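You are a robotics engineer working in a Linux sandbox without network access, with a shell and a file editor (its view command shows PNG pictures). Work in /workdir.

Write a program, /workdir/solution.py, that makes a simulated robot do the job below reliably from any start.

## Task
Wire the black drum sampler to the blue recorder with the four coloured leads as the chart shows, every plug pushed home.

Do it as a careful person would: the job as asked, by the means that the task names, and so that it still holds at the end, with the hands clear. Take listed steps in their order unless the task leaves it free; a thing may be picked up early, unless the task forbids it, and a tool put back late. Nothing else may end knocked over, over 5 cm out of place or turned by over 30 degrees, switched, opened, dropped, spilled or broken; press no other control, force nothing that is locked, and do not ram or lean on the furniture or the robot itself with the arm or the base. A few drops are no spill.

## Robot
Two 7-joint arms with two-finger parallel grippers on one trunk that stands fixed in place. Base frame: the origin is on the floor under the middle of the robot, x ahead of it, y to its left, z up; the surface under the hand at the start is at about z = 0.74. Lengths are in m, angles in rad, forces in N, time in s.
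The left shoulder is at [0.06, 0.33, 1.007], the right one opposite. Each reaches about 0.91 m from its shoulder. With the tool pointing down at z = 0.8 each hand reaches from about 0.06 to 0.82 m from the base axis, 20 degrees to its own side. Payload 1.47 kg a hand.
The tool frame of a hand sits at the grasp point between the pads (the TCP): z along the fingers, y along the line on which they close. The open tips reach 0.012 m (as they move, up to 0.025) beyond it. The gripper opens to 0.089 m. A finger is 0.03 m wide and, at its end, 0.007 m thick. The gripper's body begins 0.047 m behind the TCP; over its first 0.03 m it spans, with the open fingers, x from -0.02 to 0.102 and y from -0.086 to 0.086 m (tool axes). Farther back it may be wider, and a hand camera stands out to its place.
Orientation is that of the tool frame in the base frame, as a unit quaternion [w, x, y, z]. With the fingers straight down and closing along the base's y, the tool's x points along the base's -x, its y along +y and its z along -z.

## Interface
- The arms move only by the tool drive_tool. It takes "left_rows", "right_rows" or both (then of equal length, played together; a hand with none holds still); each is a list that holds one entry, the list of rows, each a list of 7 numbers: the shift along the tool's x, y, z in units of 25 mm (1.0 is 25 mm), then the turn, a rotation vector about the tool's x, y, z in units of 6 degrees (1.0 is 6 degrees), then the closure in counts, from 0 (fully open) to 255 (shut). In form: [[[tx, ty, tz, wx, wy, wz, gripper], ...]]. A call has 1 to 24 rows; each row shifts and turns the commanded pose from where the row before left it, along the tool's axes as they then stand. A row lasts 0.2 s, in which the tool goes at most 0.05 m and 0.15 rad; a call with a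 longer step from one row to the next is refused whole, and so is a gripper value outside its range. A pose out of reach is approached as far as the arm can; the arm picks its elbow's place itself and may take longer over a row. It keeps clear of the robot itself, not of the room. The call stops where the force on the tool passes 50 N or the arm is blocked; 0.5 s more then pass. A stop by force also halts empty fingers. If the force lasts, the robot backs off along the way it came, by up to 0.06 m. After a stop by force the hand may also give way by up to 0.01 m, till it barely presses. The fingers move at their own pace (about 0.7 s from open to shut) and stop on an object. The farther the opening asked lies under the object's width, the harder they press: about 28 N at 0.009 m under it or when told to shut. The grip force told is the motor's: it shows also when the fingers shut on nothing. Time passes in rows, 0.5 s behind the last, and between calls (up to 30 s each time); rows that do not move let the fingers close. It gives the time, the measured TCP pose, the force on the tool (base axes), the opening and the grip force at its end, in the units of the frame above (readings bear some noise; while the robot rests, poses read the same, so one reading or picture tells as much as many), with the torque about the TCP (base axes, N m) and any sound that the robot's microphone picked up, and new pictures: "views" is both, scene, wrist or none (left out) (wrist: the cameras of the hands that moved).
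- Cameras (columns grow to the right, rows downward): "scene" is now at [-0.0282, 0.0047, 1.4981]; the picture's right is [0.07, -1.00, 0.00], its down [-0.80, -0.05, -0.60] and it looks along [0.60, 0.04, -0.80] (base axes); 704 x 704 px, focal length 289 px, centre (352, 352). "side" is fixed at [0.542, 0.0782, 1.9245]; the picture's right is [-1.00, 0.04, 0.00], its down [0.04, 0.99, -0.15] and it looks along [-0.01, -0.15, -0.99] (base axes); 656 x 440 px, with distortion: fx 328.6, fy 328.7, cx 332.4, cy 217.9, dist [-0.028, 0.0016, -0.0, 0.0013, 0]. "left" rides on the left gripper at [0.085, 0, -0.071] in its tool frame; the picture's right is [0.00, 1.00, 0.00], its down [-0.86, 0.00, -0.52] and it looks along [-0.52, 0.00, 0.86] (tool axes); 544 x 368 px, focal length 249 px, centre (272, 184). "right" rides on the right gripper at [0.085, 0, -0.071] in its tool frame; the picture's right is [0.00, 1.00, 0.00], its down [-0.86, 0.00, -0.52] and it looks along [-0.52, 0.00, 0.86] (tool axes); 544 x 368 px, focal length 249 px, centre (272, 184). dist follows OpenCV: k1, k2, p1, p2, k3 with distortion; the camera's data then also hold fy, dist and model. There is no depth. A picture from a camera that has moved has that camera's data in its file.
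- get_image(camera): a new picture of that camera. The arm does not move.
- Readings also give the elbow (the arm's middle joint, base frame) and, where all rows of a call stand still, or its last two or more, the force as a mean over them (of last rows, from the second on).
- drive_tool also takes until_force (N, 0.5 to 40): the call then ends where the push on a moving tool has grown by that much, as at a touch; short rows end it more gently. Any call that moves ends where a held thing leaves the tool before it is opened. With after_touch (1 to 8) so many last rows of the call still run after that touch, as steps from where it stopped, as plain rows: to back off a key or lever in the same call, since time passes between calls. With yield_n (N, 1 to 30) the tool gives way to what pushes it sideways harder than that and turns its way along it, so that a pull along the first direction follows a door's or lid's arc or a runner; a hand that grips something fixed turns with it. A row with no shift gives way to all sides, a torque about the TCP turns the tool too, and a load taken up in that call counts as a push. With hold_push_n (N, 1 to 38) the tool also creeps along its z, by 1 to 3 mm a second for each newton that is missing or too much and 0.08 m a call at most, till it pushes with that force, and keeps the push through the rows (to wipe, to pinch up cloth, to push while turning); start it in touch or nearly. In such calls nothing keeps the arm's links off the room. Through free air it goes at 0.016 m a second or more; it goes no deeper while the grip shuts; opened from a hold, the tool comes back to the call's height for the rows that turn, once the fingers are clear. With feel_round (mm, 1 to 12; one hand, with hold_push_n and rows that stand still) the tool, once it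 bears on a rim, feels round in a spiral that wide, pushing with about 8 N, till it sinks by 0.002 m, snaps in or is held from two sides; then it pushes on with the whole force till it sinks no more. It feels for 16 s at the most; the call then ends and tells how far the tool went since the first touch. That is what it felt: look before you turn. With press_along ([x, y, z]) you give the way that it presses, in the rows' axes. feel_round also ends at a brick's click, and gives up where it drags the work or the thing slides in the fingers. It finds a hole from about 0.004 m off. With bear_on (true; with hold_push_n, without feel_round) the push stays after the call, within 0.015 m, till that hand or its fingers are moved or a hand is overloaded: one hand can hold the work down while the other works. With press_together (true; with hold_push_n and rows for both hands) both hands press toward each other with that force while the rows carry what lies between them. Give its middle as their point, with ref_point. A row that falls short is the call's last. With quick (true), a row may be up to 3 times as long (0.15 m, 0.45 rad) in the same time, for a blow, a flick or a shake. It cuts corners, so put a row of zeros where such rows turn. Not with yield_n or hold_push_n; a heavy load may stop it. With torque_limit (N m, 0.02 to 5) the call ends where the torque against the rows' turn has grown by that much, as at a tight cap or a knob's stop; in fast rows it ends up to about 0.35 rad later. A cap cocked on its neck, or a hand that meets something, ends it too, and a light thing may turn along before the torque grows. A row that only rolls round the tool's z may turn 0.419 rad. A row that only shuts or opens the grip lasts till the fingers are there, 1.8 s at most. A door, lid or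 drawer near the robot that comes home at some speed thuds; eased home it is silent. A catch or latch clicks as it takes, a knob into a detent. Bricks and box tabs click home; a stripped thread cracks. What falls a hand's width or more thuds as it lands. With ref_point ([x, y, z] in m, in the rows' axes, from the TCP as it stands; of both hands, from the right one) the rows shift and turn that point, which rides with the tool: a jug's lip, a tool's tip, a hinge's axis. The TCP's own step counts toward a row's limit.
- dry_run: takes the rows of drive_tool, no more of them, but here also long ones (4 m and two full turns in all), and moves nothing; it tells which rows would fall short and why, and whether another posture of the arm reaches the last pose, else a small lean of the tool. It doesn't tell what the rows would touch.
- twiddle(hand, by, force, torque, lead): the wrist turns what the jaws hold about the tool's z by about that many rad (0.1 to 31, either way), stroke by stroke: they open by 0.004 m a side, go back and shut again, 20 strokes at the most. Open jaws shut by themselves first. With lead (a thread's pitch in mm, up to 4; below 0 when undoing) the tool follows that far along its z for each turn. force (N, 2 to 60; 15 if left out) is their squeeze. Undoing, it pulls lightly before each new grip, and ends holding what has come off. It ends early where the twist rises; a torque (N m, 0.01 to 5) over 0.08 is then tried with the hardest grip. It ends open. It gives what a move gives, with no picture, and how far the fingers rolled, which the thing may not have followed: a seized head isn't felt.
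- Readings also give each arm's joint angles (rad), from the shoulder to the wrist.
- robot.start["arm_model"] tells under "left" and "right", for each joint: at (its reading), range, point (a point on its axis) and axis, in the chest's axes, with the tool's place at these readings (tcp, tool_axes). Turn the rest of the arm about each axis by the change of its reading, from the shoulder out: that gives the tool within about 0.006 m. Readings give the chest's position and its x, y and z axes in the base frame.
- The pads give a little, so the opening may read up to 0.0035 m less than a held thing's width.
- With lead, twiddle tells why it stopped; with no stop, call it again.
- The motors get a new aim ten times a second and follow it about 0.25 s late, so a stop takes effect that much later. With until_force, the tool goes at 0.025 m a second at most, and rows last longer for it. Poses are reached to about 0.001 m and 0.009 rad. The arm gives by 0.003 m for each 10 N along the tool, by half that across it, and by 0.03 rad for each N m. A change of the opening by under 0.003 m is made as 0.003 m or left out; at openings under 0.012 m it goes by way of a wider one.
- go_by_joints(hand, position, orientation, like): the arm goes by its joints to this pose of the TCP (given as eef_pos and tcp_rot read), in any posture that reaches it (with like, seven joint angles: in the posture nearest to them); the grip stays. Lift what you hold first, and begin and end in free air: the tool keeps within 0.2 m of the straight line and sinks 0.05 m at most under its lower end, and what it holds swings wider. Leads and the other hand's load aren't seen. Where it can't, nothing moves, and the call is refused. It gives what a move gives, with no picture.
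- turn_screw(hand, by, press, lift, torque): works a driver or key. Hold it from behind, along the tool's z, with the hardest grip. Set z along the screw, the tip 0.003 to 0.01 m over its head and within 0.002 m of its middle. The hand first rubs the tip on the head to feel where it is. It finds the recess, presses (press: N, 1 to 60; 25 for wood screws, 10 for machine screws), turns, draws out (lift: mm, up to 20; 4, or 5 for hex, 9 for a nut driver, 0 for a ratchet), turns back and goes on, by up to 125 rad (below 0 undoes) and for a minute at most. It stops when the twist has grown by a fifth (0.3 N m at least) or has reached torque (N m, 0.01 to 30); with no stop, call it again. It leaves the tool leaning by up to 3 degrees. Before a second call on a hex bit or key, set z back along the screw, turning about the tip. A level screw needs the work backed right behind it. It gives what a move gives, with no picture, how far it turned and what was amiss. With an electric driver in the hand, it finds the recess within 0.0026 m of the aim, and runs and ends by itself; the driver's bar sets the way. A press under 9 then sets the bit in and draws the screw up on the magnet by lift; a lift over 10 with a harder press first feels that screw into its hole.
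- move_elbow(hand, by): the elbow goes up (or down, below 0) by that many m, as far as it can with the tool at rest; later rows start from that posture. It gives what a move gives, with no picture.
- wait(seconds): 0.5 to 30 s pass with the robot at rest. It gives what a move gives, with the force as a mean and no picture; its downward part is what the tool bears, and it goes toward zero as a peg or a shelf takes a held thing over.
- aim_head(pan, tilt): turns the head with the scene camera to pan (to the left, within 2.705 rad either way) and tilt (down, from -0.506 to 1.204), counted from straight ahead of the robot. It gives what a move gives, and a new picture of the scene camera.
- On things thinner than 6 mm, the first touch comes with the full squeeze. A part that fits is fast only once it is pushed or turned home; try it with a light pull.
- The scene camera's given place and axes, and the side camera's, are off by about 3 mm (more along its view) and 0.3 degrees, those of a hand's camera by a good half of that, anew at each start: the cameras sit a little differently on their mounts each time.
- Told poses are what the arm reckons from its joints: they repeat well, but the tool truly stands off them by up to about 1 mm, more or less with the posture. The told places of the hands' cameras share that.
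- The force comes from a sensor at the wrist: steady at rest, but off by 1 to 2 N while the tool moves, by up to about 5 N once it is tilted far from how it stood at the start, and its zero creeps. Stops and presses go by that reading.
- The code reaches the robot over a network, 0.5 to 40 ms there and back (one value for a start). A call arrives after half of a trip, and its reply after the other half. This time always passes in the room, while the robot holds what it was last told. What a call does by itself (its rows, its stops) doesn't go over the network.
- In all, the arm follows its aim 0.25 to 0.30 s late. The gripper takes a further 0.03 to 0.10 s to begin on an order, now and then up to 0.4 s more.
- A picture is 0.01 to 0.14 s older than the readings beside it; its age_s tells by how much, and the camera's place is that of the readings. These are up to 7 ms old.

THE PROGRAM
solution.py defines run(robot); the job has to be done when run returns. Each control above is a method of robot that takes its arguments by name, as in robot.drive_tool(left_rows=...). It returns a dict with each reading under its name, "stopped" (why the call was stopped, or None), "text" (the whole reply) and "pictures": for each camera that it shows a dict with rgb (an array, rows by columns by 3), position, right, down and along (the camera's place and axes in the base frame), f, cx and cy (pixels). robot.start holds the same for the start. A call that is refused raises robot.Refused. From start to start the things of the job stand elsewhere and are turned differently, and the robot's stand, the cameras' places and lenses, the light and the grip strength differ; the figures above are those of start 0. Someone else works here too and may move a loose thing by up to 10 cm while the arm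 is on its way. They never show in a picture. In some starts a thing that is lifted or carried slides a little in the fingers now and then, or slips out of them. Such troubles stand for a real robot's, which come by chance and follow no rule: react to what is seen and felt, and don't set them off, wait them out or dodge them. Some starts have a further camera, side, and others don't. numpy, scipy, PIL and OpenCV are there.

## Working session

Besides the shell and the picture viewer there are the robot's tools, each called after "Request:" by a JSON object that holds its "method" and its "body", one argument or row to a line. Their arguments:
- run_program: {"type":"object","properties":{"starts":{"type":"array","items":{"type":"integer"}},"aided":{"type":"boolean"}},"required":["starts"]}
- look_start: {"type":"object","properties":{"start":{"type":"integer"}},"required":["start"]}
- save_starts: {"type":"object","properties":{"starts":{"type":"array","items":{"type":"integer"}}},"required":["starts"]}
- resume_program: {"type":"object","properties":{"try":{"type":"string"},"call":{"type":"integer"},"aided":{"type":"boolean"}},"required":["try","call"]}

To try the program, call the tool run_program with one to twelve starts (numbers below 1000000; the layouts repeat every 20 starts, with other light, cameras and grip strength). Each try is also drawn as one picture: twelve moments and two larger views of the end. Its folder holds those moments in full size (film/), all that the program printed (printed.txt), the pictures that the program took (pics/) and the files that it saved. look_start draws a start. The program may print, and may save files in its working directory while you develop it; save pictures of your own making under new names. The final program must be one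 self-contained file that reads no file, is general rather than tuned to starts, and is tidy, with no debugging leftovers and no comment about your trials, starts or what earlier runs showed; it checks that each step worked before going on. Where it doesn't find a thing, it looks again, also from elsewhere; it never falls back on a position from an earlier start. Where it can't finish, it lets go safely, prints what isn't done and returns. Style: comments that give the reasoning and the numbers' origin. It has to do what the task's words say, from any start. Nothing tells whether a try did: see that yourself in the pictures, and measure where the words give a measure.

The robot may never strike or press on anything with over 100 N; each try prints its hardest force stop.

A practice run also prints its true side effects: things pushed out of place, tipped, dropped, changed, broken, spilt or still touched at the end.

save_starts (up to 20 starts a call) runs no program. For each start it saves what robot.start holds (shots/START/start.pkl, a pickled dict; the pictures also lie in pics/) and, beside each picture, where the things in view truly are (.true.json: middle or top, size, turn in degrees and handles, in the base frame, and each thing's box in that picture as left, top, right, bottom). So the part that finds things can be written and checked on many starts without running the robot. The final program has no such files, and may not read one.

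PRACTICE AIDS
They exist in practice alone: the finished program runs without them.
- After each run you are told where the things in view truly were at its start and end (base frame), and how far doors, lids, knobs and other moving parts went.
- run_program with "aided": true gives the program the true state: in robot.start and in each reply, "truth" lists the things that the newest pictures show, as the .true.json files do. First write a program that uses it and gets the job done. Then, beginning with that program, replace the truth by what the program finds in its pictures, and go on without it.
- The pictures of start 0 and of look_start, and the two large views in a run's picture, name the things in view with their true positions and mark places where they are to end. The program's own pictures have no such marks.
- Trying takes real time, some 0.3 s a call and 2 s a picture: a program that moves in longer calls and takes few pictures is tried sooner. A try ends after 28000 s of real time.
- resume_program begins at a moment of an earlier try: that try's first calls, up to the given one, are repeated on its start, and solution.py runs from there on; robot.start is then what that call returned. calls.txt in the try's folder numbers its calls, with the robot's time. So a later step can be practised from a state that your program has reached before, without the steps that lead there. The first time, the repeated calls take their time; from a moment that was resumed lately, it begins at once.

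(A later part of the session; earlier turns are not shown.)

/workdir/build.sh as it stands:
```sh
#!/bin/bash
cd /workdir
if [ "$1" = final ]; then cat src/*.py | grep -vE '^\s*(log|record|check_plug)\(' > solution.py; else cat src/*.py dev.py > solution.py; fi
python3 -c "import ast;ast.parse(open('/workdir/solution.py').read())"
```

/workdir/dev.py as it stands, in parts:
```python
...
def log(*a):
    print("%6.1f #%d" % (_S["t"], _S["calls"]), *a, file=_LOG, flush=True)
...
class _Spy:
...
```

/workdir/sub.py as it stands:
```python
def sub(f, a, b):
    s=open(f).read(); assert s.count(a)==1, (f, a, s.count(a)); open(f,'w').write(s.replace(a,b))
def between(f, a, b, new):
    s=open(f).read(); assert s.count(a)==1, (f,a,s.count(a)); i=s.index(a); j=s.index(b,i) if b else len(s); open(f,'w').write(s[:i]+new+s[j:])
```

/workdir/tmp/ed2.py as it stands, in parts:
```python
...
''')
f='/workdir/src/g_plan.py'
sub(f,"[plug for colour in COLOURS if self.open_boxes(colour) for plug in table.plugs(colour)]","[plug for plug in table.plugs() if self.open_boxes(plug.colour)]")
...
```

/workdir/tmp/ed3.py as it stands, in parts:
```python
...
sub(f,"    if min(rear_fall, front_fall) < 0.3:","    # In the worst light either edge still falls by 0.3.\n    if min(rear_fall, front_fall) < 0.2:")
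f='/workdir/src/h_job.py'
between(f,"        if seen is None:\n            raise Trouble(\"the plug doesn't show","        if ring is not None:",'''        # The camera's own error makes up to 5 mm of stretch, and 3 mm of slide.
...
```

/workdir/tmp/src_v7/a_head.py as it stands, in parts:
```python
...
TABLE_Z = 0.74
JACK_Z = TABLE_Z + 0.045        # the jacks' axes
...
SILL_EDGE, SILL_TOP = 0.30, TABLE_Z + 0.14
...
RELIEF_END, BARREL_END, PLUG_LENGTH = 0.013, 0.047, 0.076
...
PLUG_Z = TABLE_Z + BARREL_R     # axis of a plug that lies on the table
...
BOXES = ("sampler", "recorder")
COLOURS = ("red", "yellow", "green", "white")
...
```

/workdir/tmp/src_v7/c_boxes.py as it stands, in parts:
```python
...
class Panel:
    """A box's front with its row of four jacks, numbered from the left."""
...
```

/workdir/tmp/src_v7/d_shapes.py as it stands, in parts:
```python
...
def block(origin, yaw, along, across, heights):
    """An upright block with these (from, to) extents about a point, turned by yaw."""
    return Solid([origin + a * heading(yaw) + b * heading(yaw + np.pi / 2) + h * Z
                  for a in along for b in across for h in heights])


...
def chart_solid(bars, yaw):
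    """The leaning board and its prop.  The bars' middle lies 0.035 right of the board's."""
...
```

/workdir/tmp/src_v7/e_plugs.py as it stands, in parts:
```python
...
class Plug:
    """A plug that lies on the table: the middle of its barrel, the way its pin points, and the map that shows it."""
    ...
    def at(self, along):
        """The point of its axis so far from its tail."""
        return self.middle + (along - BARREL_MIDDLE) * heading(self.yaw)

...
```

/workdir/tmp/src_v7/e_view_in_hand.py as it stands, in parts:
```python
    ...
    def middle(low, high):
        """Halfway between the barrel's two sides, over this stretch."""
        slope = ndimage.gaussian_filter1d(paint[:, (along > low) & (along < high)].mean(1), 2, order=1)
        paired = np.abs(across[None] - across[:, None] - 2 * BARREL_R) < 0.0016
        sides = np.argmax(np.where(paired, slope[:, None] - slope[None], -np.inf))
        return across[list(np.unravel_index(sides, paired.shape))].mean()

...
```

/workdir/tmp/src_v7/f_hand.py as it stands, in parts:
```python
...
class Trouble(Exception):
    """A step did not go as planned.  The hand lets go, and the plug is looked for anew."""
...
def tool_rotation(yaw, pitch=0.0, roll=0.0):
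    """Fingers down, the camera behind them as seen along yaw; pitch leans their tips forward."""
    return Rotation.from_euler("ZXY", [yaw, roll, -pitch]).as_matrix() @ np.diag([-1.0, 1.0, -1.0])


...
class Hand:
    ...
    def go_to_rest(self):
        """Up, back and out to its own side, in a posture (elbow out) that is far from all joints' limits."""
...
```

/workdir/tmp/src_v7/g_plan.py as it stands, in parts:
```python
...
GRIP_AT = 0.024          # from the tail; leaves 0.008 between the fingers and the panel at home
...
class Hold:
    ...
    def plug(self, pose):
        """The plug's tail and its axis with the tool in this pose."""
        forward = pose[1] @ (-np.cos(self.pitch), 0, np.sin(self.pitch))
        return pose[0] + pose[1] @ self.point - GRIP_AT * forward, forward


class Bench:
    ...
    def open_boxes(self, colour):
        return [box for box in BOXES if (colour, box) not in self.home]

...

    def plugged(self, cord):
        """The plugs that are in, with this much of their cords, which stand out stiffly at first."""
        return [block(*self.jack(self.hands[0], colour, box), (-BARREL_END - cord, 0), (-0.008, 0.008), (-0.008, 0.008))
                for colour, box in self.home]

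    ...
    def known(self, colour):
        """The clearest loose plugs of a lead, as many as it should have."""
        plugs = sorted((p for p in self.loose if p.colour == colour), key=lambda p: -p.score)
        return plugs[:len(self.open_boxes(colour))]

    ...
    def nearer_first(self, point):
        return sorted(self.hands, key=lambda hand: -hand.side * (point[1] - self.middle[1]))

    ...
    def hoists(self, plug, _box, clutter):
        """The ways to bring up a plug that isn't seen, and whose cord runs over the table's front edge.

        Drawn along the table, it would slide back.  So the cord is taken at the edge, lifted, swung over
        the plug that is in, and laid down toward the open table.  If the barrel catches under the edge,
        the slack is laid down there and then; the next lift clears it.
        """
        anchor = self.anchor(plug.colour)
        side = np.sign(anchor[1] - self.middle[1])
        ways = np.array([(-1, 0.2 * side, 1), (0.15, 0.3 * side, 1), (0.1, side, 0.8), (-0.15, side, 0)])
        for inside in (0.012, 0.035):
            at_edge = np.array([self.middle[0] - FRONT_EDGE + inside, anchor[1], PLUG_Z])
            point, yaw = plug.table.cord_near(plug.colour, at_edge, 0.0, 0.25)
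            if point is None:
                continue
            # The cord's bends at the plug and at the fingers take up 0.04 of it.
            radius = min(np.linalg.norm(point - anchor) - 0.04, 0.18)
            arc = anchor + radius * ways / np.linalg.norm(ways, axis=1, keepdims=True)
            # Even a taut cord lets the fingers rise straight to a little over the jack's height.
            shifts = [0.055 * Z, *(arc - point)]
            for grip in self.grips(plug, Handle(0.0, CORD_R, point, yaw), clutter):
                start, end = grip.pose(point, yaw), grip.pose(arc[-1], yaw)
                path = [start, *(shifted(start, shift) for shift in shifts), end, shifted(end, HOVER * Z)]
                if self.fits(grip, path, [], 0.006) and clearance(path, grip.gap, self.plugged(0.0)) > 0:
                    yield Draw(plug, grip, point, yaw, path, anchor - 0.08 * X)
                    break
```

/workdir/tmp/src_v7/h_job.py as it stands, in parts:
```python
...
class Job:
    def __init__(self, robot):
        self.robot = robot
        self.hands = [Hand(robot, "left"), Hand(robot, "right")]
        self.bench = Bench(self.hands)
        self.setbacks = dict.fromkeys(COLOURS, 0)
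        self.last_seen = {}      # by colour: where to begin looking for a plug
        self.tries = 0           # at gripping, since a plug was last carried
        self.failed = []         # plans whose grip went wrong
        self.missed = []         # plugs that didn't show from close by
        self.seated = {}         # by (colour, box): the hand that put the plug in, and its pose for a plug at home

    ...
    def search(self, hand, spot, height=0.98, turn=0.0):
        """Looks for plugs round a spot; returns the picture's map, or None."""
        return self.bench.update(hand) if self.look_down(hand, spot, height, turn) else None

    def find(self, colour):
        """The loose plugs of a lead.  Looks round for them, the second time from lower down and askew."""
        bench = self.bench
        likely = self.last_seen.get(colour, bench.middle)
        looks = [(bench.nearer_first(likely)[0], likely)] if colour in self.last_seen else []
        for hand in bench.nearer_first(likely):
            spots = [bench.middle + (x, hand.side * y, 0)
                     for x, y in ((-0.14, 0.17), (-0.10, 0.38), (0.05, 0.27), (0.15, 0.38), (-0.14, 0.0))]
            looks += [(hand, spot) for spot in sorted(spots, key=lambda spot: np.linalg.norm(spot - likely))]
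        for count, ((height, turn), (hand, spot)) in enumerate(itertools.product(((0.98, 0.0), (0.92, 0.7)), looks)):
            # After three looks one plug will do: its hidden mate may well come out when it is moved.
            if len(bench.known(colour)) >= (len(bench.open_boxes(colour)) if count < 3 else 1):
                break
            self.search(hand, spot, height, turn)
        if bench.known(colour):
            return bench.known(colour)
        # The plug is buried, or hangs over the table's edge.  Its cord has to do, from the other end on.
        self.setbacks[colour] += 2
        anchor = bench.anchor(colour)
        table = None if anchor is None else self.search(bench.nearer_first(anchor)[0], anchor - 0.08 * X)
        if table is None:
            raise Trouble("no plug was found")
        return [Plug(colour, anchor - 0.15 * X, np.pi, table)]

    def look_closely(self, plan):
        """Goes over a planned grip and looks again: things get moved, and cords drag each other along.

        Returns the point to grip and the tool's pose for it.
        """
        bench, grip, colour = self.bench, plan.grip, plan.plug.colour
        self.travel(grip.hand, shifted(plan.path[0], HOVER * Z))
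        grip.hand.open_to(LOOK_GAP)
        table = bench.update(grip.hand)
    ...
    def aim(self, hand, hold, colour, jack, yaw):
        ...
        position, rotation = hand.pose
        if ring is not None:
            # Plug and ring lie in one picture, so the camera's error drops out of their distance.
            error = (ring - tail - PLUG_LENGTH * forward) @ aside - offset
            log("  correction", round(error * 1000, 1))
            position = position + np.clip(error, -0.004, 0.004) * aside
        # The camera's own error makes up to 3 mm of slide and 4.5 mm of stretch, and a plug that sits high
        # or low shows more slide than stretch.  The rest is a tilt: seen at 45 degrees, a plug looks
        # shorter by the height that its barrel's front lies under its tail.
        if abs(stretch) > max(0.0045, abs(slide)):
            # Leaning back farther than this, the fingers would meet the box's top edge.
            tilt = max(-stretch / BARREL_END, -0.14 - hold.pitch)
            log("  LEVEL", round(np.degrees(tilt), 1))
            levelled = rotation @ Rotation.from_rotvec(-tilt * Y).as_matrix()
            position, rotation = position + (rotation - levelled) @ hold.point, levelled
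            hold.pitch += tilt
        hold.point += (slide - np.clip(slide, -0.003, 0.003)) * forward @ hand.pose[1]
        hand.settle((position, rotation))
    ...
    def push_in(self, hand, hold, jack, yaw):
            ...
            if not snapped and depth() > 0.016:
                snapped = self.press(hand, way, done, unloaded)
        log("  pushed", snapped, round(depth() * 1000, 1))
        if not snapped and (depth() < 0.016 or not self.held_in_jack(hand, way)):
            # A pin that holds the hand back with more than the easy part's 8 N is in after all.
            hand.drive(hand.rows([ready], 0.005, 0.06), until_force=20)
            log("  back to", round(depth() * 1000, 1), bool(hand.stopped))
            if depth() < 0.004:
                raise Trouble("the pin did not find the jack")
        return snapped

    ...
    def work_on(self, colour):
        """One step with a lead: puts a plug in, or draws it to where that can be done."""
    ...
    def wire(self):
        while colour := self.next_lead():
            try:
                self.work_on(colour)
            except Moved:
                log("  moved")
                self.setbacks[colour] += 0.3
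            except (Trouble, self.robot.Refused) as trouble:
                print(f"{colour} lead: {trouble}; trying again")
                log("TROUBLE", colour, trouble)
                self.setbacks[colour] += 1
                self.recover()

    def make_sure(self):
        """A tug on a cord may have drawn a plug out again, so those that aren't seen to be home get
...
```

```bash
cd /workdir && python3 - <<'E'
from sub import *
J='src/h_job.py'; P='src/g_plan.py'
sub(J,'''    def find(self, colour):
        """The loose plugs of a lead.  Looks round for them, the second time from lower down and askew."""
''','''    def look_for(self, colour):
        """Looks round till a lead's loose plugs are known, the second time from lower down and askew."""
''')
between(J,'''        if bench.known(colour):
            return bench.known(colour)
''','''    def look_closely''','''
    def find(self, colour):
        """The loose plugs of a lead.  One that is buried, or hangs over the table's edge, is only guessed at."""
        bench = self.bench
        self.look_for(colour)
        if bench.known(colour):
            return bench.known(colour)
        self.setbacks[colour] += 2
        hanger = bench.hanger(colour)
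        table = self.search(bench.nearer_first(hanger)[0], np.array([bench.middle[0] - 0.13, hanger[1], PLUG_Z]))
        if table is None:
            raise Trouble("no plug was found")
        return [Plug(colour, hanger - 0.15 * X, np.pi, table)]

    def find_anew(self):
        """A lead drags along any other whose loop lies round it.  Found now, that one comes next, before
        more cords hang over it or sweep it off the table."""
        self.bench.loose = []
        for colour in COLOURS:
            self.look_for(colour)

''')
sub(J,'''                self.work_on(colour)
            except Moved:''','''                self.work_on(colour)
                if not self.bench.open_boxes(colour):
                    self.find_anew()
            except Moved:''')
sub(P,'''    def plugged(self, cord):''','''    def hanger(self, colour):
        """About where a lead is held: by its plug that is in, or else by its loop round the cords before the boxes."""
        anchor = self.anchor(colour)
        return self.middle + (-0.1, 0.1, 0) if anchor is None else anchor

    def plugged(self, cord):''')
between(P,'''        Drawn along the table, it would slide back.''','''        ways = np.array''','''        Drawn along the table, it would slide back.  So the cord is taken at the edge, lifted, swung over
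        what holds the lead, and laid down toward the open table.  If the barrel catches under the edge,
        the slack is laid down there and then; the next lift clears it.
        """
        anchor = self.hanger(plug.colour)
        side = np.sign(anchor[1] - self.middle[1])
''')
E
sed -n '/def look_for/,/def look_closely/p' src/h_job.py
cat > tmp/e23.py <<'E'


def _craft(job, x, y0, home):
    b = job.bench
    b.middle = np.array([x, y0, JACK_Z])
    for h in job.hands:
        b.panels[h] = {"sampler": Panel(x, y0 + 0.105, JACK_Z, 0.0), "recorder": Panel(x, y0 - 0.105, JACK_Z, 0.0)}
    b.wiring = {"red": dict(sampler=0, recorder=2), "yellow": dict(sampler=1, recorder=0), "green": dict(sampler=2, recorder=3), "white": dict(sampler=3, recorder=1)}
    b.solids = [*map(box_solid, b.panels[job.hands[0]].values()), chart_solid(np.array([x + 0.215, y0 + 0.07, 0.905]), 0.0)]
    b.sill = block(b.middle * (1, 1, 0), 0.0, (SILL_EDGE, 1), (-1, 1), (TABLE_Z, SILL_TOP))
    for c in home:
        for box, h in zip(BOXES, job.hands):
            b.home.add((c, box))
            jack, yaw = b.jack(h, c, box)
            job.seated[c, box] = h, (jack - (BARREL_END - GRIP_AT) * X + 0.0187 * Z, tool_rotation(0))


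def run(robot):
    job = Job(_Spy(robot))
    _craft(job, 0.59, -0.1, ("yellow", "green", "white"))
    job.last_seen = {"red": np.array([0.45, 0.05, PLUG_Z])}
    for h in job.hands:
        h.go_to_rest()
    job.wire()
    print(job.make_sure(), job.bench.home)
    for h in job.hands:
        h.go_to_rest()
    log("END")
E
./exp.sh tmp/e23.py; awk '$2>850 && $2<868' runs/042_start87/calls.txt
```

```text
    def look_for(self, colour):
        """Looks round till a lead's loose plugs are known, the second time from lower down and askew."""
        bench = self.bench
        likely = self.last_seen.get(colour, bench.middle)
        looks = [(bench.nearer_first(likely)[0], likely)] if colour in self.last_seen else []
        for hand in bench.nearer_first(likely):
            spots = [bench.middle + (x, hand.side * y, 0)
                     for x, y in ((-0.14, 0.17), (-0.10, 0.38), (0.05, 0.27), (0.15, 0.38), (-0.14, 0.0))]
            looks += [(hand, spot) for spot in sorted(spots, key=lambda spot: np.linalg.norm(spot - likely))]
        for count, ((height, turn), (hand, spot)) in enumerate(itertools.product(((0.98, 0.0), (0.92, 0.7)), looks)):
            # After three looks one plug will do: its hidden mate may well come out when it is moved.
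            if len(bench.known(colour)) >= (len(bench.open_boxes(colour)) if count < 3 else 1):
                break
            self.search(hand, spot, height, turn)

    def find(self, colour):
        """The loose plugs of a lead.  One that is buried, or hangs over the table's edge, is only guessed at."""
        bench = self.bench
        self.look_for(colour)
        if bench.known(colour):
            return bench.known(colour)
        self.setbacks[colour] += 2
        hanger = bench.hanger(colour)
        table = self.search(bench.nearer_first(hanger)[0], np.array([bench.middle[0] - 0.13, hanger[1], PLUG_Z]))
        if table is None:
            raise Trouble("no plug was found")
        return [Plug(colour, hanger - 0.15 * X, np.pi, table)]

    def find_anew(self):
        """A lead drags along any other whose loop lies round it.  Found now, that one comes next, before
        more cords hang over it or sweep it off the table."""
        self.bench.loose = []
        for colour in COLOURS:
            self.look_for(colour)

    def look_closely(self, plan):
516 850.7 s dry_run
517 852.8 s drive_tool
518 852.9 s get_image
519 853.2 s dry_run
520 856.0 s drive_tool
521 856.0 s get_image
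522 856.6 s dry_run
523 858.7 s drive_tool
524 858.7 s get_image
525 861.2 s drive_tool
526 862.2 s go_by_joints
527 862.3 s dry_run
528 866.8 s drive_tool
529 866.8 s get_image
530 867.4 s dry_run
```

Request:
{"method": "resume_program", "body": {
  "try": "042_start87",
  "call": 526,
  "aided": true
}}

```text
start 87: the program ran to its end; ended at 1619 s after 468 calls; force stops 0; side effects: none; picture: runs/043_start87/film.png
truly, at the start (base frame, m): red lead middle [0.585, 0.25, 0.744]; red plug middle [0.703, 0.338, 0.747], turned -64.0 degrees; red plug middle [0.728, 0.288, 0.747], turned -64.0 degrees; yellow lead middle [0.457, -0.369, 0.744]; yellow plug middle [0.597, -0.328, 0.747], turned -85.0 degrees; yellow plug middle [0.604, -0.383, 0.747], turned -85.0 degrees; green lead middle [0.459, 0.21, 0.743]; green plug middle [0.604, 0.185, 0.747], turned -111.0 degrees; green plug middle [0.584, 0.132, 0.747], turned -111.0 degrees; white lead middle [0.591, -0.405, 0.743]; white plug middle [0.738, -0.414, 0.747], turned -105.0 degrees; white plug middle [0.724, -0.468, 0.747], turned -105.0 degrees
truly, at the end (base frame, m): red lead middle [0.481, -0.083, 0.78]; red plug middle [0.583, -0.225, 0.785], turned 90.0 degrees; red plug middle [0.583, 0.065, 0.785], turned -90.0 degrees; yellow lead middle [0.465, -0.058, 0.759]; yellow plug middle [0.583, -0.145, 0.785], turned -90.0 degrees; yellow plug middle [0.583, 0.025, 0.785], turned -90.0 degrees; green lead middle [0.482, -0.121, 0.776]; green plug middle [0.583, -0.265, 0.785], turned -91.0 degrees; green plug middle [0.583, -0.015, 0.785], turned -89.0 degrees; white lead middle [0.475, -0.116, 0.78]; white plug middle [0.583, -0.185, 0.785], turned -91.0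 degrees; white plug middle [0.583, -0.055, 0.785], turned -90.0 degrees; black pickup middle [0.466, -0.76, 0.755], turned -90.0 degrees; pickup ring middle [0.576, -0.76, 0.744], turned -90.0 degrees; gold pickup middle [0.466, -0.85, 0.755], turned -90.0 degrees; pickup ring middle [0.576, -0.85, 0.744], turned -90.0 degrees
red lead: the pin did not find the jack; trying again
red lead: the pin did not find the jack; trying again
red lead: the pin did not find the jack; trying again
[] {('green', 'sampler'), ('white', 'recorder'), ('yellow', 'recorder'), ('red', 'sampler'), ('white', 'sampler'), ('yellow', 'sampler'), ('green', 'recorder'), ('red', 'recorder')}
```

```bash
cd /workdir && cut -c1-190 runs/043_start87/log.txt | head -90
```

```text
   0.0 #0 /workdir/runs/043_start87
 964.5 #86 red sampler Draw ho 1 right at [-0.25  0.1 ] -3.14 skew 0 pitch 0 along 0.018 
 968.3 #88   clutter 0.221 0.138
 979.3 #95   felt table at 4.6 True
 981.0 #97   draw gap 0.0032
1002.5 #99   drawn False 0.0032 expect [-0.18  0.1 ]
1027.2 #114 red sampler Insertion in 0.045 left at [-0.153  0.21 ] 2.61 skew -0.4 pitch 0 along 0.024 0.0
1033.8 #116   seen-true along 4.5 across -2.1 z -1.0 yaw 11.6 tilt 82 score 0.98
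1033.8 #116   clutter 0.0 0.033
1046.0 #124   felt table at -0.4 True
1047.7 #126   gap 0.0141
1059.9 #133    ready true [0.539, 0.065, 0.787] true-model [-3.4 -0.1  1.9] yaw -11.0 tilt 81 gap 0.0134
1059.9 #133   aim [ 2.3 -3.9 -1.9] [ 0.  -1.7  1.5]
1059.9 #133   correction 0.1
1062.7 #134       push 0.8 [ 0.  -0.3  0. ] [543.   65.3 803.3]
1063.6 #135       push 6.0 [0.  1.1 0.8] [543.   65.  803.2]
1064.6 #136       push 12.0 [0.  2.9 2.6] [543.   64.7 803.5]
1065.5 #137       push 17.3 [0.  3.7 4.3] [543.1  64.6 803.5]
1066.7 #138       push 7.3 [0.  0.  1.9] [543.5  65.9 805.7]
1067.8 #139   FEEL ROUND 5.7
1085.3 #140    > STOP stopped in row 4 (left hand): it sank and bears again, or is held from two sides; the commanded pose is now the measured one
1085.3 #140   sunk to 13.9
1085.3 #140   pushed False 13.9
1086.9 #141   back to -10.4 False
1100.1 #148 TROUBLE red the pin did not find the jack
1123.6 #163 red sampler Insertion in 0.045 left at [-0.152  0.209] 2.14 skew 0 pitch 0 along 0.024 0.0
1128.9 #165   seen-true along 4.9 across -1.3 z -1.0 yaw 2.8 tilt 82 score 0.97
1128.9 #165   clutter 0.0 0.0
1140.6 #173   felt table at -0.3 True
1142.3 #175   gap 0.0134
1156.1 #184    ready true [0.539, 0.064, 0.785] true-model [-2.8 -0.3  0.4] yaw -4.0 tilt 82 gap 0.0134
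1156.1 #184   aim [ 0.1 -4.  -1.7] [ 0.  -1.   0.3]
1156.1 #184   correction 1.5
1160.3 #187       push 0.0 [0.  0.2 0. ] [542.1  64.9 804.5]
1161.3 #188       push 7.0 [0.  1.3 3.5] [542.3  64.8 804.7]
1162.2 #189       push 12.7 [0.  1.3 5.7] [542.4  64.5 805. ]
1163.4 #190   FEEL ROUND 6.5
1180.7 #191   sunk to 15.1
1180.7 #191   pushed False 15.1
1182.3 #192   back to -7.5 False
1195.5 #199 TROUBLE red the pin did not find the jack
1216.5 #214 red sampler Insertion in 0.045 left at [-0.152  0.211] 2.11 skew 0 pitch 0 along 0.024 0.0
1221.8 #216   seen-true along 5.3 across -1.4 z -1.0 yaw 3.1 tilt 81 score 0.97
1221.8 #216   clutter 0.0 0.0
1233.3 #224   felt table at -0.2 True
1235.3 #226   gap 0.0141
1248.8 #235    ready true [0.538, 0.065, 0.787] true-model [-3.6 -0.6  1.6] yaw -3.0 tilt 82 gap 0.0141
1248.8 #235   aim [-0.3 -3.7 -2. ] [ 0.  -1.5  0.2]
1248.8 #235   correction -0.0
1251.6 #236       push 0.2 [ 0.   0.3 -0.1] [543.9  65.  803.9]
1252.5 #237       push 7.5 [0.  1.8 3.2] [543.9  64.8 804.1]
1253.5 #238       push 14.3 [0.  2.2 5.8] [544.1  64.9 804.3]
1254.6 #239   FEEL ROUND 7.3
1272.0 #240   sunk to 12.6
1272.0 #240   pushed False 12.6
1273.5 #241   back to -10.0 False
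1286.6 #248 TROUBLE red the pin did not find the jack
1307.5 #263 red sampler Insertion in 0.045 left at [-0.179  0.21 ] 1.36 skew 0 pitch 0 along 0.024 0.0
1311.5 #265   seen-true along 3.7 across -0.9 z -1.0 yaw -13.2 tilt 82 score 0.95
1311.5 #265   clutter 0.0 0.0
1320.8 #270   felt table at 0.3 True
1322.5 #272   gap 0.0141
1335.8 #280    ready true [0.538, 0.065, 0.786] true-model [-4.4  0.2  1. ] yaw 7.0 tilt 85 gap 0.0141
1335.8 #280   aim [-1.3 -1.8 -2. ] [ 0.  -2.   1.8]
1335.8 #280   correction 0.4
1338.7 #281       push 0.4 [0.  0.  0.4] [544.   65.  803.8]
1339.7 #282       push 7.0 [0.  2.  2.9] [544.1  64.8 803.9]
1340.6 #283       push 11.5 [0.  2.2 3. ] [544.3  65.  804.3]
1341.6 #284       push 1.6 [ 0.  -1.  -0.8] [552.5  65.3 806.2]
1342.5 #285       push 7.6 [0.  0.5 2. ] [552.6  65.4 806.1]
1343.5 #286       push 14.0 [0.  2.7 4.5] [552.7  65.3 806.1]
1344.4 #287       push 17.4 [0.  1.9 2.4] [552.8  65.2 806.1]
1345.4 #288       push 22.2 [0.  3.7 3. ] [553.1  65.3 805.9]
1346.3 #289       push 27.1 [0.  3.1 2.7] [553.3  65.3 805.9]
1347.3 #290       push 31.3 [0.  2.6 2.7] [553.8  65.3 806.1]
1348.2 #291       push 25.6 [ 0.  -0.5 -2.5] [558.   65.9 804.8]
1349.2 #292       push 18.8 [ 0.  -3.4 -5.2] [564.   65.8 804.3]
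1350.2 #293       push 20.9 [ 0.  -0.8 -1.9] [567.5  65.3 803.9]
1351.1 #294       push 19.9 [ 0.  -0.9 -1.5] [571.3  65.3 803.9]
1352.1 #295       push 20.5 [ 0.  -0.2 -1.6] [574.4  65.3 803.5]
1353.2 #296       push 11.6 [ 0.  -3.  -3.1] [574.4  65.4 803.4]
1354.4 #297       push 6.6 [ 0.  -3.4 -3.4] [574.3  65.4 803.3]
1355.5 #298   pushed False 35.7
1357.2 #299   NUDGE True [0.  0.2 0.1] [ 1.1 -0.7 -2.6]
1368.2 #308   PRESS HOME red sampler 0.008 gap 0.0067
1369.3 #309       push 0.4 [ 0.  -0.3 -0.1] [529.8  65.1 802.8]
1370.2 #310       push 6.6 [0.  1.3 0.2] [529.9  64.9 803.2]
1371.2 #311       push 11.9 [0.  2.1 2.1] [530.   64.5 803.1]
1372.2 #312       push 17.4 [0.  3.6 4.2] [530.1  64.5 803.2]
1373.1 #313    > drive_tool heard: snap
```

```bash
cd /workdir && python3 - <<'E'
from sub import *
J='src/h_job.py'
sub(J,'''        self.failed = []         # plans''','''        self.bumps = 0           # of a pin against the panel, since a plug last went in
        self.failed = []         # plans''')
sub(J,'''        # shorter by the height that its barrel's front lies under its tail.
        if abs(stretch) > max(0.0045, abs(slide)):''','''        # shorter by the height that its barrel's front lies under its tail.  After a pin has missed its
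        # jack, every other try takes even a small stretch for a tilt.
        if abs(stretch) > max(0.0045, abs(slide)) or self.bumps % 2:''')
sub(J,'''                raise Trouble("the pin did not find the jack")
''','''                self.bumps += 1
                raise Trouble("the pin did not find the jack")
        self.bumps = 0
''')
E
sed -n '/def push_in/,/def held_in_jack/p' src/h_job.py; ./exp.sh tmp/e23.py
```

```text
    def push_in(self, hand, hold, jack, yaw):
        """Pushes the held plug into its jack; tells whether it snapped home."""
        way, ready, unloaded = heading(yaw), hand.pose, hand.force

        def depth():
            tail, forward = hold.plug(hand.pose)
            return (tail + PLUG_LENGTH * forward - jack) @ way

        def done(push):
            # The depth is good to 4 mm, and the first 17 mm of a jack take under 8 N.  At 6 mm past
            # home the fingers have slid along the barrel and are about to meet the panel.
            return (push > 12 and depth() < 0.012) or depth() > PIN_LENGTH + 0.006

        hand.feel((READY + 0.012) * way, 5, 0.002)
        snapped = self.press(hand, way, done, unloaded)
        if not snapped and depth() < 0.012:
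            log("  FEEL ROUND", round(depth() * 1000, 1))
            snapped = hand.drive([[0, 0, 0, 0, 0, 0, hand.closure]] * 4, hold_push_n=10, feel_round=4,
                                 press_along=(hand.pose[1].T @ way).tolist())
            log("  sunk to", round(depth() * 1000, 1))
            # A pin that has found the hole runs through the easy part at once.  If the hand has gone
            # less far, the plug has only turned in the fingers, and a hard push would lever it out.
            if not snapped and depth() > 0.016:
                snapped = self.press(hand, way, done, unloaded)
        log("  pushed", snapped, round(depth() * 1000, 1))
        if not snapped and (depth() < 0.016 or not self.held_in_jack(hand, way)):
            # A pin that holds the hand back with more than the easy part's 8 N is in after all.
            hand.drive(hand.rows([ready], 0.005, 0.06), until_force=20)
            log("  back to", round(depth() * 1000, 1), bool(hand.stopped))
            if depth() < 0.004:
                self.bumps += 1
                raise Trouble("the pin did not find the jack")
        self.bumps = 0
        return snapped

    def held_in_jack(self, hand, way):
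```

Request:
{"method": "resume_program", "body": {
  "try": "042_start87",
  "call": 526,
  "aided": true
}}

```text
start 87: the program ran to its end; ended at 1306 s after 299 calls; force stops 0; side effects: none; picture: runs/044_start87/film.png
truly, at the start (base frame, m): red lead middle [0.585, 0.25, 0.744]; red plug middle [0.703, 0.338, 0.747], turned -64.0 degrees; red plug middle [0.728, 0.288, 0.747], turned -64.0 degrees; yellow lead middle [0.457, -0.369, 0.744]; yellow plug middle [0.597, -0.328, 0.747], turned -85.0 degrees; yellow plug middle [0.604, -0.383, 0.747], turned -85.0 degrees; green lead middle [0.459, 0.21, 0.743]; green plug middle [0.604, 0.185, 0.747], turned -111.0 degrees; green plug middle [0.584, 0.132, 0.747], turned -111.0 degrees; white lead middle [0.591, -0.405, 0.743]; white plug middle [0.738, -0.414, 0.747], turned -105.0 degrees; white plug middle [0.724, -0.468, 0.747], turned -105.0 degrees
truly, at the end (base frame, m): red lead middle [0.48, -0.083, 0.78]; red plug middle [0.583, -0.224, 0.785], turned 90.0 degrees; red plug middle [0.582, 0.065, 0.785], turned -91.0 degrees; yellow lead middle [0.465, -0.058, 0.759]; yellow plug middle [0.583, -0.145, 0.785], turned -90.0 degrees; yellow plug middle [0.583, 0.025, 0.785], turned -90.0 degrees; green lead middle [0.482, -0.122, 0.776]; green plug middle [0.583, -0.265, 0.785], turned -91.0 degrees; green plug middle [0.583, -0.015, 0.785], turned -89.0 degrees; white lead middle [0.475, -0.117, 0.78]; white plug middle [0.583, -0.185, 0.785], turned -91.0 degrees; white plug middle [0.583, -0.055, 0.785], turned -90.0 degrees; black pickup middle [0.466, -0.76, 0.755], turned -90.0 degrees; pickup ring middle [0.576, -0.76, 0.744], turned -90.0 degrees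; gold pickup middle [0.466, -0.85, 0.755], turned -90.0 degrees; pickup ring middle [0.576, -0.85, 0.744], turned -90.0 degrees
[] {('red', 'recorder'), ('yellow', 'recorder'), ('yellow', 'sampler'), ('red', 'sampler'), ('white', 'recorder'), ('white', 'sampler'), ('green', 'recorder'), ('green', 'sampler')}
```

```bash
cd /workdir && ./build.sh && cat brief.sh
```

```text
#!/bin/bash
grep -E "Insertion|Draw|drawn|draw gap|TROUBLE|moved|felt table at [2-9]|felt table at [0-9][0-9]|STOP|dry run|FEEL|pushed F|gap 0.01[0-25-9]|known|END|reseat|RESEAT|$2" runs/$1/log.txt | sed -e 's/np.float64//; s/array//g; s/Insertion/Ins/; s/TROUBLE \([a-z]*\) /TROUBLE /; s/ 0.045//; s/skew 0 pitch 0 //' | cut -c1-150
```

Request:
{"method": "run_program", "body": {
  "starts": [67,87,107,127,147,167,105,108,102],
  "aided": true
}}

```text
start 67: the program ran to its end; ended at 653 s after 413 calls; force stops 0; side effects: none; picture: runs/045_start67/film.png
truly, at the start (base frame, m): red lead middle [0.585, 0.25, 0.744]; red plug middle [0.703, 0.338, 0.747], turned -64.0 degrees; red plug middle [0.728, 0.288, 0.747], turned -64.0 degrees; yellow lead middle [0.457, -0.369, 0.744]; yellow plug middle [0.597, -0.328, 0.747], turned -85.0 degrees; yellow plug middle [0.604, -0.383, 0.747], turned -85.0 degrees; green lead middle [0.459, 0.21, 0.743]; green plug middle [0.604, 0.185, 0.747], turned -111.0 degrees; green plug middle [0.584, 0.132, 0.747], turned -111.0 degrees; white lead middle [0.591, -0.405, 0.743]; white plug middle [0.738, -0.414, 0.747], turned -105.0 degrees; white plug middle [0.724, -0.468, 0.747], turned -105.0 degrees
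truly, at the end (base frame, m): red lead middle [0.49, -0.104, 0.77]; red plug middle [0.583, -0.225, 0.785], turned -90.0 degrees; red plug middle [0.583, 0.065, 0.785], turned -90.0 degrees; yellow lead middle [0.464, -0.06, 0.764]; yellow plug middle [0.583, -0.145, 0.785], turned -90.0 degrees; yellow plug middle [0.582, 0.025, 0.785], turned -90.0 degrees; green lead middle [0.484, -0.14, 0.76]; green plug middle [0.583, -0.265, 0.785], turned -91.0 degrees; green plug middle [0.583, -0.015, 0.785], turned -89.0 degrees; white lead middle [0.457, -0.119, 0.763]; white plug middle [0.583, -0.185, 0.785], turned -90.0 degrees; white plug middle [0.583, -0.055, 0.785], turned -90.0 degrees; black pickup middle [0.466, -0.76, 0.755], turned -90.0 degrees; pickup ring middle [0.576, -0.76, 0.744], turned -90.0 degrees; gold pickup middle [0.466, -0.85, 0.755], turned -90.0 degrees; pickup ring middle [0.576, -0.85, 0.744], turned -90.0 degrees

start 87: the program ran to its end; ended at 710 s after 458 calls; force stops 0; side effects: none; picture: runs/045_start87/film.png
truly, at the start (base frame, m): red lead middle [0.585, 0.25, 0.744]; red plug middle [0.703, 0.338, 0.747], turned -64.0 degrees; red plug middle [0.728, 0.288, 0.747], turned -64.0 degrees; yellow lead middle [0.457, -0.369, 0.744]; yellow plug middle [0.597, -0.328, 0.747], turned -85.0 degrees; yellow plug middle [0.604, -0.383, 0.747], turned -85.0 degrees; green lead middle [0.459, 0.21, 0.743]; green plug middle [0.604, 0.185, 0.747], turned -111.0 degrees; green plug middle [0.584, 0.132, 0.747], turned -111.0 degrees; white lead middle [0.591, -0.405, 0.743]; white plug middle [0.738, -0.414, 0.747], turned -105.0 degrees; white plug middle [0.724, -0.468, 0.747], turned -105.0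 degrees
truly, at the end (base frame, m): red lead middle [0.482, -0.101, 0.773]; red plug middle [0.583, -0.225, 0.785], turned -90.0 degrees; red plug middle [0.583, 0.065, 0.785], turned -90.0 degrees; yellow lead middle [0.467, -0.062, 0.758]; yellow plug middle [0.583, -0.145, 0.785], turned -90.0 degrees; yellow plug middle [0.583, 0.025, 0.785], turned -90.0 degrees; green lead middle [0.483, -0.139, 0.761]; green plug middle [0.583, -0.265, 0.785], turned -91.0 degrees; green plug middle [0.583, -0.015, 0.785], turned -89.0 degrees; white lead middle [0.457, -0.12, 0.763]; white plug middle [0.583, -0.185, 0.785], turned -90.0 degrees; white plug middle [0.583, -0.055, 0.785], turned -90.0 degrees; black pickup middle [0.466, -0.76, 0.755], turned -90.0 degrees; pickup ring middle [0.576, -0.76, 0.744], turned -90.0 degrees; gold pickup middle [0.466, -0.85, 0.755], turned -90.0 degrees; pickup ring middle [0.576, -0.85, 0.744], turned -90.0 degrees

start 107: the program ran to its end; ended at 1260 s after 827 calls; force stops 0; side effects: none; picture: runs/045_start107/film.png
truly, at the start (base frame, m): red lead middle [0.585, 0.25, 0.744]; red plug middle [0.703, 0.338, 0.747], turned -64.0 degrees; red plug middle [0.728, 0.288, 0.747], turned -64.0 degrees; yellow lead middle [0.457, -0.369, 0.744]; yellow plug middle [0.597, -0.328, 0.747], turned -85.0 degrees; yellow plug middle [0.604, -0.383, 0.747], turned -85.0 degrees; green lead middle [0.459, 0.21, 0.743]; green plug middle [0.604, 0.185, 0.747], turned -111.0 degrees; green plug middle [0.584, 0.132, 0.747], turned -111.0 degrees; white lead middle [0.591, -0.405, 0.743]; white plug middle [0.738, -0.414, 0.747], turned -105.0 degrees; white plug middle [0.724, -0.468, 0.747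], turned -105.0 degrees; wiring chart middle [0.828, 0.025, 0.873], turned -90.0 degrees
truly, at the end (base frame, m): red lead middle [0.524, -0.067, 0.797]; red plug middle [0.583, -0.225, 0.785], turned -90.0 degrees; red plug middle [0.583, 0.065, 0.785], turned -89.0 degrees; yellow lead middle [0.489, -0.027, 0.77]; yellow plug middle [0.583, -0.145, 0.785], turned -90.0 degrees; yellow plug middle [0.583, 0.025, 0.785], turned -90.0 degrees; green lead middle [0.529, -0.123, 0.815]; green plug middle [0.583, -0.265, 0.785], turned -90.0 degrees; green plug middle [0.583, -0.015, 0.785], turned -90.0 degrees; white lead middle [0.539, -0.055, 0.791]; white plug middle [0.583, -0.055, 0.785], turned -90.0 degrees; white plug middle [0.583, -0.185, 0.785], turned -90.0 degrees; black pickup middle [0.466, -0.76, 0.755], turned -90.0 degrees; pickup ring middle [0.576, -0.76, 0.744], turned -90.0 degrees; gold pickup middle [0.466, -0.85, 0.755], turned -90.0 degrees; pickup ring middle [0.576, -0.85, 0.744], turned -90.0 degrees
white lead: no way was found to take the plug; trying again
white lead: no way was found to take the plug; trying again
white lead: no way was found to take the plug; trying again
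white lead: no way was found to take the plug; trying again
white lead: the fingers did not get down to the table; trying again

start 127: the program ran to its end; ended at 894 s after 578 calls; force stops 5, the hardest at 71 N; side effects: none; picture: runs/045_start127/film.png
truly, at the start (base frame, m): red lead middle [0.585, 0.25, 0.744]; red plug middle [0.703, 0.338, 0.747], turned -64.0 degrees; red plug middle [0.728, 0.288, 0.747], turned -64.0 degrees; yellow lead middle [0.457, -0.369, 0.744]; yellow plug middle [0.597, -0.328, 0.747], turned -85.0 degrees; yellow plug middle [0.604, -0.383, 0.747], turned -85.0 degrees; green lead middle [0.459, 0.21, 0.743]; green plug middle [0.604, 0.185, 0.747], turned -111.0 degrees; green plug middle [0.584, 0.132, 0.747], turned -111.0 degrees; white lead middle [0.591, -0.405, 0.743]; white plug middle [0.738, -0.414, 0.747], turned -105.0 degrees; white plug middle [0.724, -0.468, 0.747], turned -105.0 degrees; wiring chart middle [0.828, 0.025, 0.873], turned -90.0 degrees
truly, at the end (base frame, m): red lead middle [0.509, -0.117, 0.772]; red plug middle [0.583, -0.225, 0.785], turned -90.0 degrees; red plug middle [0.583, 0.065, 0.785], turned -89.0 degrees; yellow lead middle [0.482, -0.062, 0.762]; yellow plug middle [0.583, -0.145, 0.785], turned -90.0 degrees; yellow plug middle [0.583, 0.025, 0.785], turned -90.0 degrees; green lead middle [0.485, -0.142, 0.76]; green plug middle [0.583, -0.265, 0.785], turned -90.0 degrees; green plug middle [0.583, -0.015, 0.785], turned -90.0 degrees; white lead middle [0.506, -0.049, 0.772]; white plug middle [0.583, -0.055, 0.785], turned -90.0 degrees; white plug middle [0.583, -0.185, 0.785], turned -90.0 degrees; black pickup middle [0.466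, -0.76, 0.755], turned -90.0 degrees; pickup ring middle [0.576, -0.76, 0.744], turned -90.0 degrees; gold pickup middle [0.466, -0.85, 0.755], turned -90.0 degrees; pickup ring middle [0.576, -0.85, 0.744], turned -90.0 degrees
white lead: no way was found to take the plug; trying again

start 147: the program ran to its end; ended at 891 s after 583 calls; force stops 0; side effects: none; picture: runs/045_start147/film.png
truly, at the start (base frame, m): red lead middle [0.585, 0.25, 0.744]; red plug middle [0.703, 0.338, 0.747], turned -64.0 degrees; red plug middle [0.728, 0.288, 0.747], turned -64.0 degrees; yellow lead middle [0.457, -0.369, 0.744]; yellow plug middle [0.597, -0.328, 0.747], turned -85.0 degrees; yellow plug middle [0.604, -0.383, 0.747], turned -85.0 degrees; green lead middle [0.459, 0.21, 0.743]; green plug middle [0.604, 0.185, 0.747], turned -111.0 degrees; green plug middle [0.584, 0.132, 0.747], turned -111.0 degrees; white lead middle [0.591, -0.405, 0.743]; white plug middle [0.738, -0.414, 0.747], turned -105.0 degrees; white plug middle [0.724, -0.468, 0.747], turned -105.0 degrees; wiring chart middle [0.828, 0.025, 0.873], turned -90.0 degrees
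truly, at the end (base frame, m): red lead middle [0.502, -0.111, 0.767]; red plug middle [0.583, -0.225, 0.785], turned -90.0 degrees; red plug middle [0.583, 0.065, 0.785], turned -90.0 degrees; yellow lead middle [0.474, -0.057, 0.761]; yellow plug middle [0.583, -0.145, 0.785], turned -90.0 degrees; yellow plug middle [0.583, 0.025, 0.785], turned -90.0 degrees; green lead middle [0.487, -0.141, 0.757]; green plug middle [0.583, -0.265, 0.785], turned -91.0 degrees; green plug middle [0.583, -0.015, 0.785], turned -90.0 degrees; white lead middle [0.486, -0.063, 0.771]; white plug middle [0.583, -0.055, 0.785], turned -90.0 degrees; white plug middle [0.583, -0.185, 0.785], turned -90.0 degrees; black pickup middle [0.466, -0.76, 0.755], turned -90.0 degrees; pickup ring middle [0.576, -0.76, 0.744], turned -90.0 degrees; gold pickup middle [0.466, -0.85, 0.755], turned -90.0 degrees; pickup ring middle [0.576, -0.85, 0.744], turned -90.0 degrees
white lead: no way was found to take the plug; trying again
white lead: no way was found to take the plug; trying again

start 167: the program ran to its end; ended at 705 s after 458 calls; force stops 0; side effects: none; picture: runs/045_start167/film.png
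truly, at the start (base frame, m): red lead middle [0.585, 0.25, 0.744]; red plug middle [0.703, 0.338, 0.747], turned -64.0 degrees; red plug middle [0.728, 0.288, 0.747], turned -64.0 degrees; yellow lead middle [0.457, -0.369, 0.744]; yellow plug middle [0.597, -0.328, 0.747], turned -85.0 degrees; yellow plug middle [0.604, -0.383, 0.747], turned -85.0 degrees; green lead middle [0.459, 0.21, 0.743]; green plug middle [0.604, 0.185, 0.747], turned -111.0 degrees; green plug middle [0.584, 0.132, 0.747], turned -111.0 degrees; white lead middle [0.591, -0.405, 0.743]; white plug middle [0.738, -0.414, 0.747], turned -105.0 degrees; white plug middle [0.724, -0.468, 0.747], turned -105.0 degrees; wiring chart middle [0.828, 0.025, 0.873], turned -90.0 degrees
truly, at the end (base frame, m): red lead middle [0.491, -0.105, 0.768]; red plug middle [0.583, -0.225, 0.785], turned -90.0 degrees; red plug middle [0.583, 0.065, 0.785], turned -90.0 degrees; yellow lead middle [0.465, -0.059, 0.764]; yellow plug middle [0.583, -0.145, 0.785], turned -90.0 degrees; yellow plug middle [0.583, 0.025, 0.785], turned -90.0 degrees; green lead middle [0.484, -0.141, 0.76]; green plug middle [0.583, -0.265, 0.785], turned -90.0 degrees; green plug middle [0.583, -0.015, 0.785], turned -89.0 degrees; white lead middle [0.456, -0.121, 0.763]; white plug middle [0.583, -0.185, 0.785], turned -90.0 degrees; white plug middle [0.582, -0.055, 0.785], turned -89.0 degrees; black pickup middle [0.466, -0.76, 0.755], turned -90.0 degrees; pickup ring middle [0.576, -0.76, 0.744], turned -90.0 degrees; gold pickup middle [0.466, -0.85, 0.755], turned -90.0 degrees; pickup ring middle [0.576, -0.85, 0.744], turned -90.0 degrees

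start 105: the program ran to its end; ended at 1511 s after 826 calls; force stops 0; side effects: none; picture: runs/045_start105/film.png
truly, at the start (base frame, m): red lead middle [0.535, 0.355, 0.743]; red plug middle [0.666, 0.422, 0.747], turned -74.0 degrees; red plug middle [0.682, 0.368, 0.747], turned -74.0 degrees; yellow lead middle [0.465, -0.303, 0.744]; yellow plug middle [0.604, -0.242, 0.747], turned -76.0 degrees; yellow plug middle [0.607, -0.299, 0.747], turned -75.0 degrees; green lead middle [0.361, 0.278, 0.743]; green plug middle [0.502, 0.319, 0.747], turned -81.0 degrees; green plug middle [0.508, 0.261, 0.747], turned -86.0 degrees; white lead middle [0.396, -0.378, 0.743]; white plug middle [0.534, -0.36, 0.747], turned -97.0 degrees; white plug middle [0.546, -0.412, 0.747], turned -95.0 degrees
truly, at the end (base frame, m): red lead middle [0.424, 0.015, 0.767]; red plug middle [0.533, -0.125, 0.785], turned -90.0 degrees; red plug middle [0.533, 0.165, 0.785], turned -89.0 degrees; yellow lead middle [0.432, -0.069, 0.771]; yellow plug middle [0.445, -0.135, 0.751], turned -157.0 degrees; yellow plug middle [0.533, -0.045, 0.785], turned -90.0 degrees; green lead middle [0.435, -0.037, 0.766]; green plug middle [0.533, -0.165, 0.785], turned -90.0 degrees; green plug middle [0.533, 0.085, 0.785], turned -90.0 degrees; white lead middle [0.417, -0.019, 0.764]; white plug middle [0.533, -0.085, 0.785], turned -90.0 degrees; white plug middle [0.533, 0.045, 0.785], turned -90.0 degrees; black pickup middle [0.416, -0.66, 0.755], turned -90.0 degrees; pickup ring middle [0.526, -0.66, 0.744], turned -90.0 degrees; gold pickup middle [0.416, -0.75, 0.755], turned -90.0 degrees; pickup ring middle [0.526, -0.75, 0.744], turned -90.0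 degrees
truly, parts that move: second window handle turns from 0 (shut) to 90 (open) degrees: 0 at the start, 0 to 0 on the way, 0 at the end
yellow lead: the right hand did not get where it should: stopped in row 5 (right hand): the force on the tool changed by as much as was asked; the commanded pose now lies on the row's line, as far along as the tool got; trying again
yellow lead: the right hand did not get where it should: stopped in row 5 (right hand): the force on the tool changed by as much as was asked; the commanded pose now lies on the row's line, as far along as the tool got; trying again
yellow lead: the right hand did not get where it should: stopped in row 1 (right hand): the force on the tool changed by as much as was asked; the commanded pose now lies on the row's line, as far along as the tool got; trying again
yellow lead: the right hand did not get where it should: stopped in row 2 (right hand): the force on the tool changed by as much as was asked; the commanded pose now lies on the row's line, as far along as the tool got; trying again
yellow lead: the fingers did not get down to the table; trying again
yellow lead: the fingers did not get down to the table; trying again
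yellow lead: the fingers did not get down to the table; trying again
yellow lead: the fingers did not get down to the table; trying again
yellow lead: the fingers did not get down to the table; trying again
yellow lead: the fingers did not get down to the table; trying again
yellow lead: no way was found to take the plug; trying again
yellow lead: the fingers did not get down to the table; trying again
Not done: the yellow lead is not in the sampler.

start 108: the program ran to its end; ended at 795 s after 510 calls; force stops 0; side effects: none; picture: runs/045_start108/film.png
truly, at the start (base frame, m): red lead middle [0.302, 0.34, 0.742]; red plug middle [0.446, 0.37, 0.747], turned -89.0 degrees; red plug middle [0.447, 0.315, 0.747], turned -89.0 degrees; yellow lead middle [0.548, -0.321, 0.743]; yellow plug middle [0.643, -0.209, 0.747], turned -52.0 degrees; yellow plug middle [0.678, -0.253, 0.747], turned -52.0 degrees; green lead middle [0.415, 0.359, 0.744]; green plug middle [0.557, 0.385, 0.747], turned -87.0 degrees; green plug middle [0.56, 0.329, 0.747], turned -87.0 degrees; white lead middle [0.378, -0.402, 0.743]; white plug middle [0.48, -0.295, 0.747], turned -55.0 degrees; white plug middle [0.512, -0.341, 0.747], turned -54.0 degrees; wiring chart middle [0.734, 0.189, 0.873], turned -90.0 degrees
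truly, at the end (base frame, m): red lead middle [0.415, 0.069, 0.766]; red plug middle [0.483, 0.215, 0.785], turned -89.0 degrees; red plug middle [0.483, -0.075, 0.785], turned -90.0 degrees; yellow lead middle [0.362, 0.088, 0.767]; yellow plug middle [0.483, 0.005, 0.785], turned -90.0 degrees; yellow plug middle [0.483, 0.175, 0.785], turned -90.0 degrees; green lead middle [0.388, 0.009, 0.767]; green plug middle [0.483, -0.115, 0.785], turned -91.0 degrees; green plug middle [0.483, 0.135, 0.785], turned -90.0 degrees; white lead middle [0.356, 0.03, 0.763]; white plug middle [0.483, -0.035, 0.785], turned -90.0 degrees; white plug middle [0.483, 0.095, 0.785], turned -90.0 degrees; black pickup middle [0.366, -0.61, 0.755], turned -90.0 degrees; pickup ring middle [0.476, -0.61, 0.744], turned -90.0 degrees; gold pickup middle [0.366, -0.7, 0.755], turned -90.0 degrees; pickup ring middle [0.476, -0.7, 0.744], turned -90.0 degrees
truly, parts that move: second window handle turns from 0 (shut) to 90 (open) degrees: 0 at the start, 0 to 0 on the way, 0 at the end
red lead: the fingers shut on nothing; trying again
red lead: the fingers did not get down to the table; trying again
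white lead: the fingers did not get down to the table; trying again

start 102: the program ran to its end; ended at 889 s after 534 calls; force stops 0; side effects: none; picture: runs/045_start102/film.png
truly, at the start (base frame, m): red lead middle [0.443, 0.352, 0.743]; red plug middle [0.589, 0.369, 0.747], turned -94.0 degrees; red plug middle [0.585, 0.313, 0.747], turned -94.0 degrees; yellow lead middle [0.405, -0.24, 0.743]; yellow plug middle [0.55, -0.269, 0.747], turned -112.0 degrees; yellow plug middle [0.529, -0.321, 0.747], turned -112.0 degrees; green lead middle [0.417, 0.186, 0.743]; green plug middle [0.558, 0.226, 0.747], turned -85.0 degrees; green plug middle [0.563, 0.171, 0.747], turned -85.0 degrees; white lead middle [0.538, -0.354, 0.743]; white plug middle [0.672, -0.29, 0.747], turned -103.0 degrees; white plug middle [0.659, -0.344, 0.747], turned -103.0 degrees
truly, at the end (base frame, m): red lead middle [0.423, -0.029, 0.779]; red plug middle [0.533, -0.175, 0.785], turned -90.0 degrees; red plug middle [0.533, 0.115, 0.785], turned -90.0 degrees; yellow lead middle [0.416, -0.011, 0.76]; yellow plug middle [0.533, -0.095, 0.785], turned -90.0 degrees; yellow plug middle [0.533, 0.075, 0.785], turned -90.0 degrees; green lead middle [0.431, -0.091, 0.764]; green plug middle [0.533, -0.215, 0.785], turned -90.0 degrees; green plug middle [0.533, 0.035, 0.785], turned -90.0 degrees; white lead middle [0.408, -0.074, 0.763]; white plug middle [0.533, -0.135, 0.785], turned -90.0 degrees; white plug middle [0.533, -0.005, 0.785], turned -90.0 degrees; black pickup middle [0.416, -0.71, 0.755], turned -90.0 degrees; pickup ring middle [0.526, -0.71, 0.744], turned -90.0 degrees; gold pickup middle [0.416, -0.8, 0.755], turned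 -90.0 degrees; pickup ring middle [0.526, -0.8, 0.744], turned -90.0 degrees
truly, parts that move: second window handle turns from 0 (shut) to 90 (open) degrees: 0 at the start, 0 to 0 on the way, 0 at the end
red lead: the pin did not find the jack; trying again
red lead: the pin did not find the jack; trying again
```

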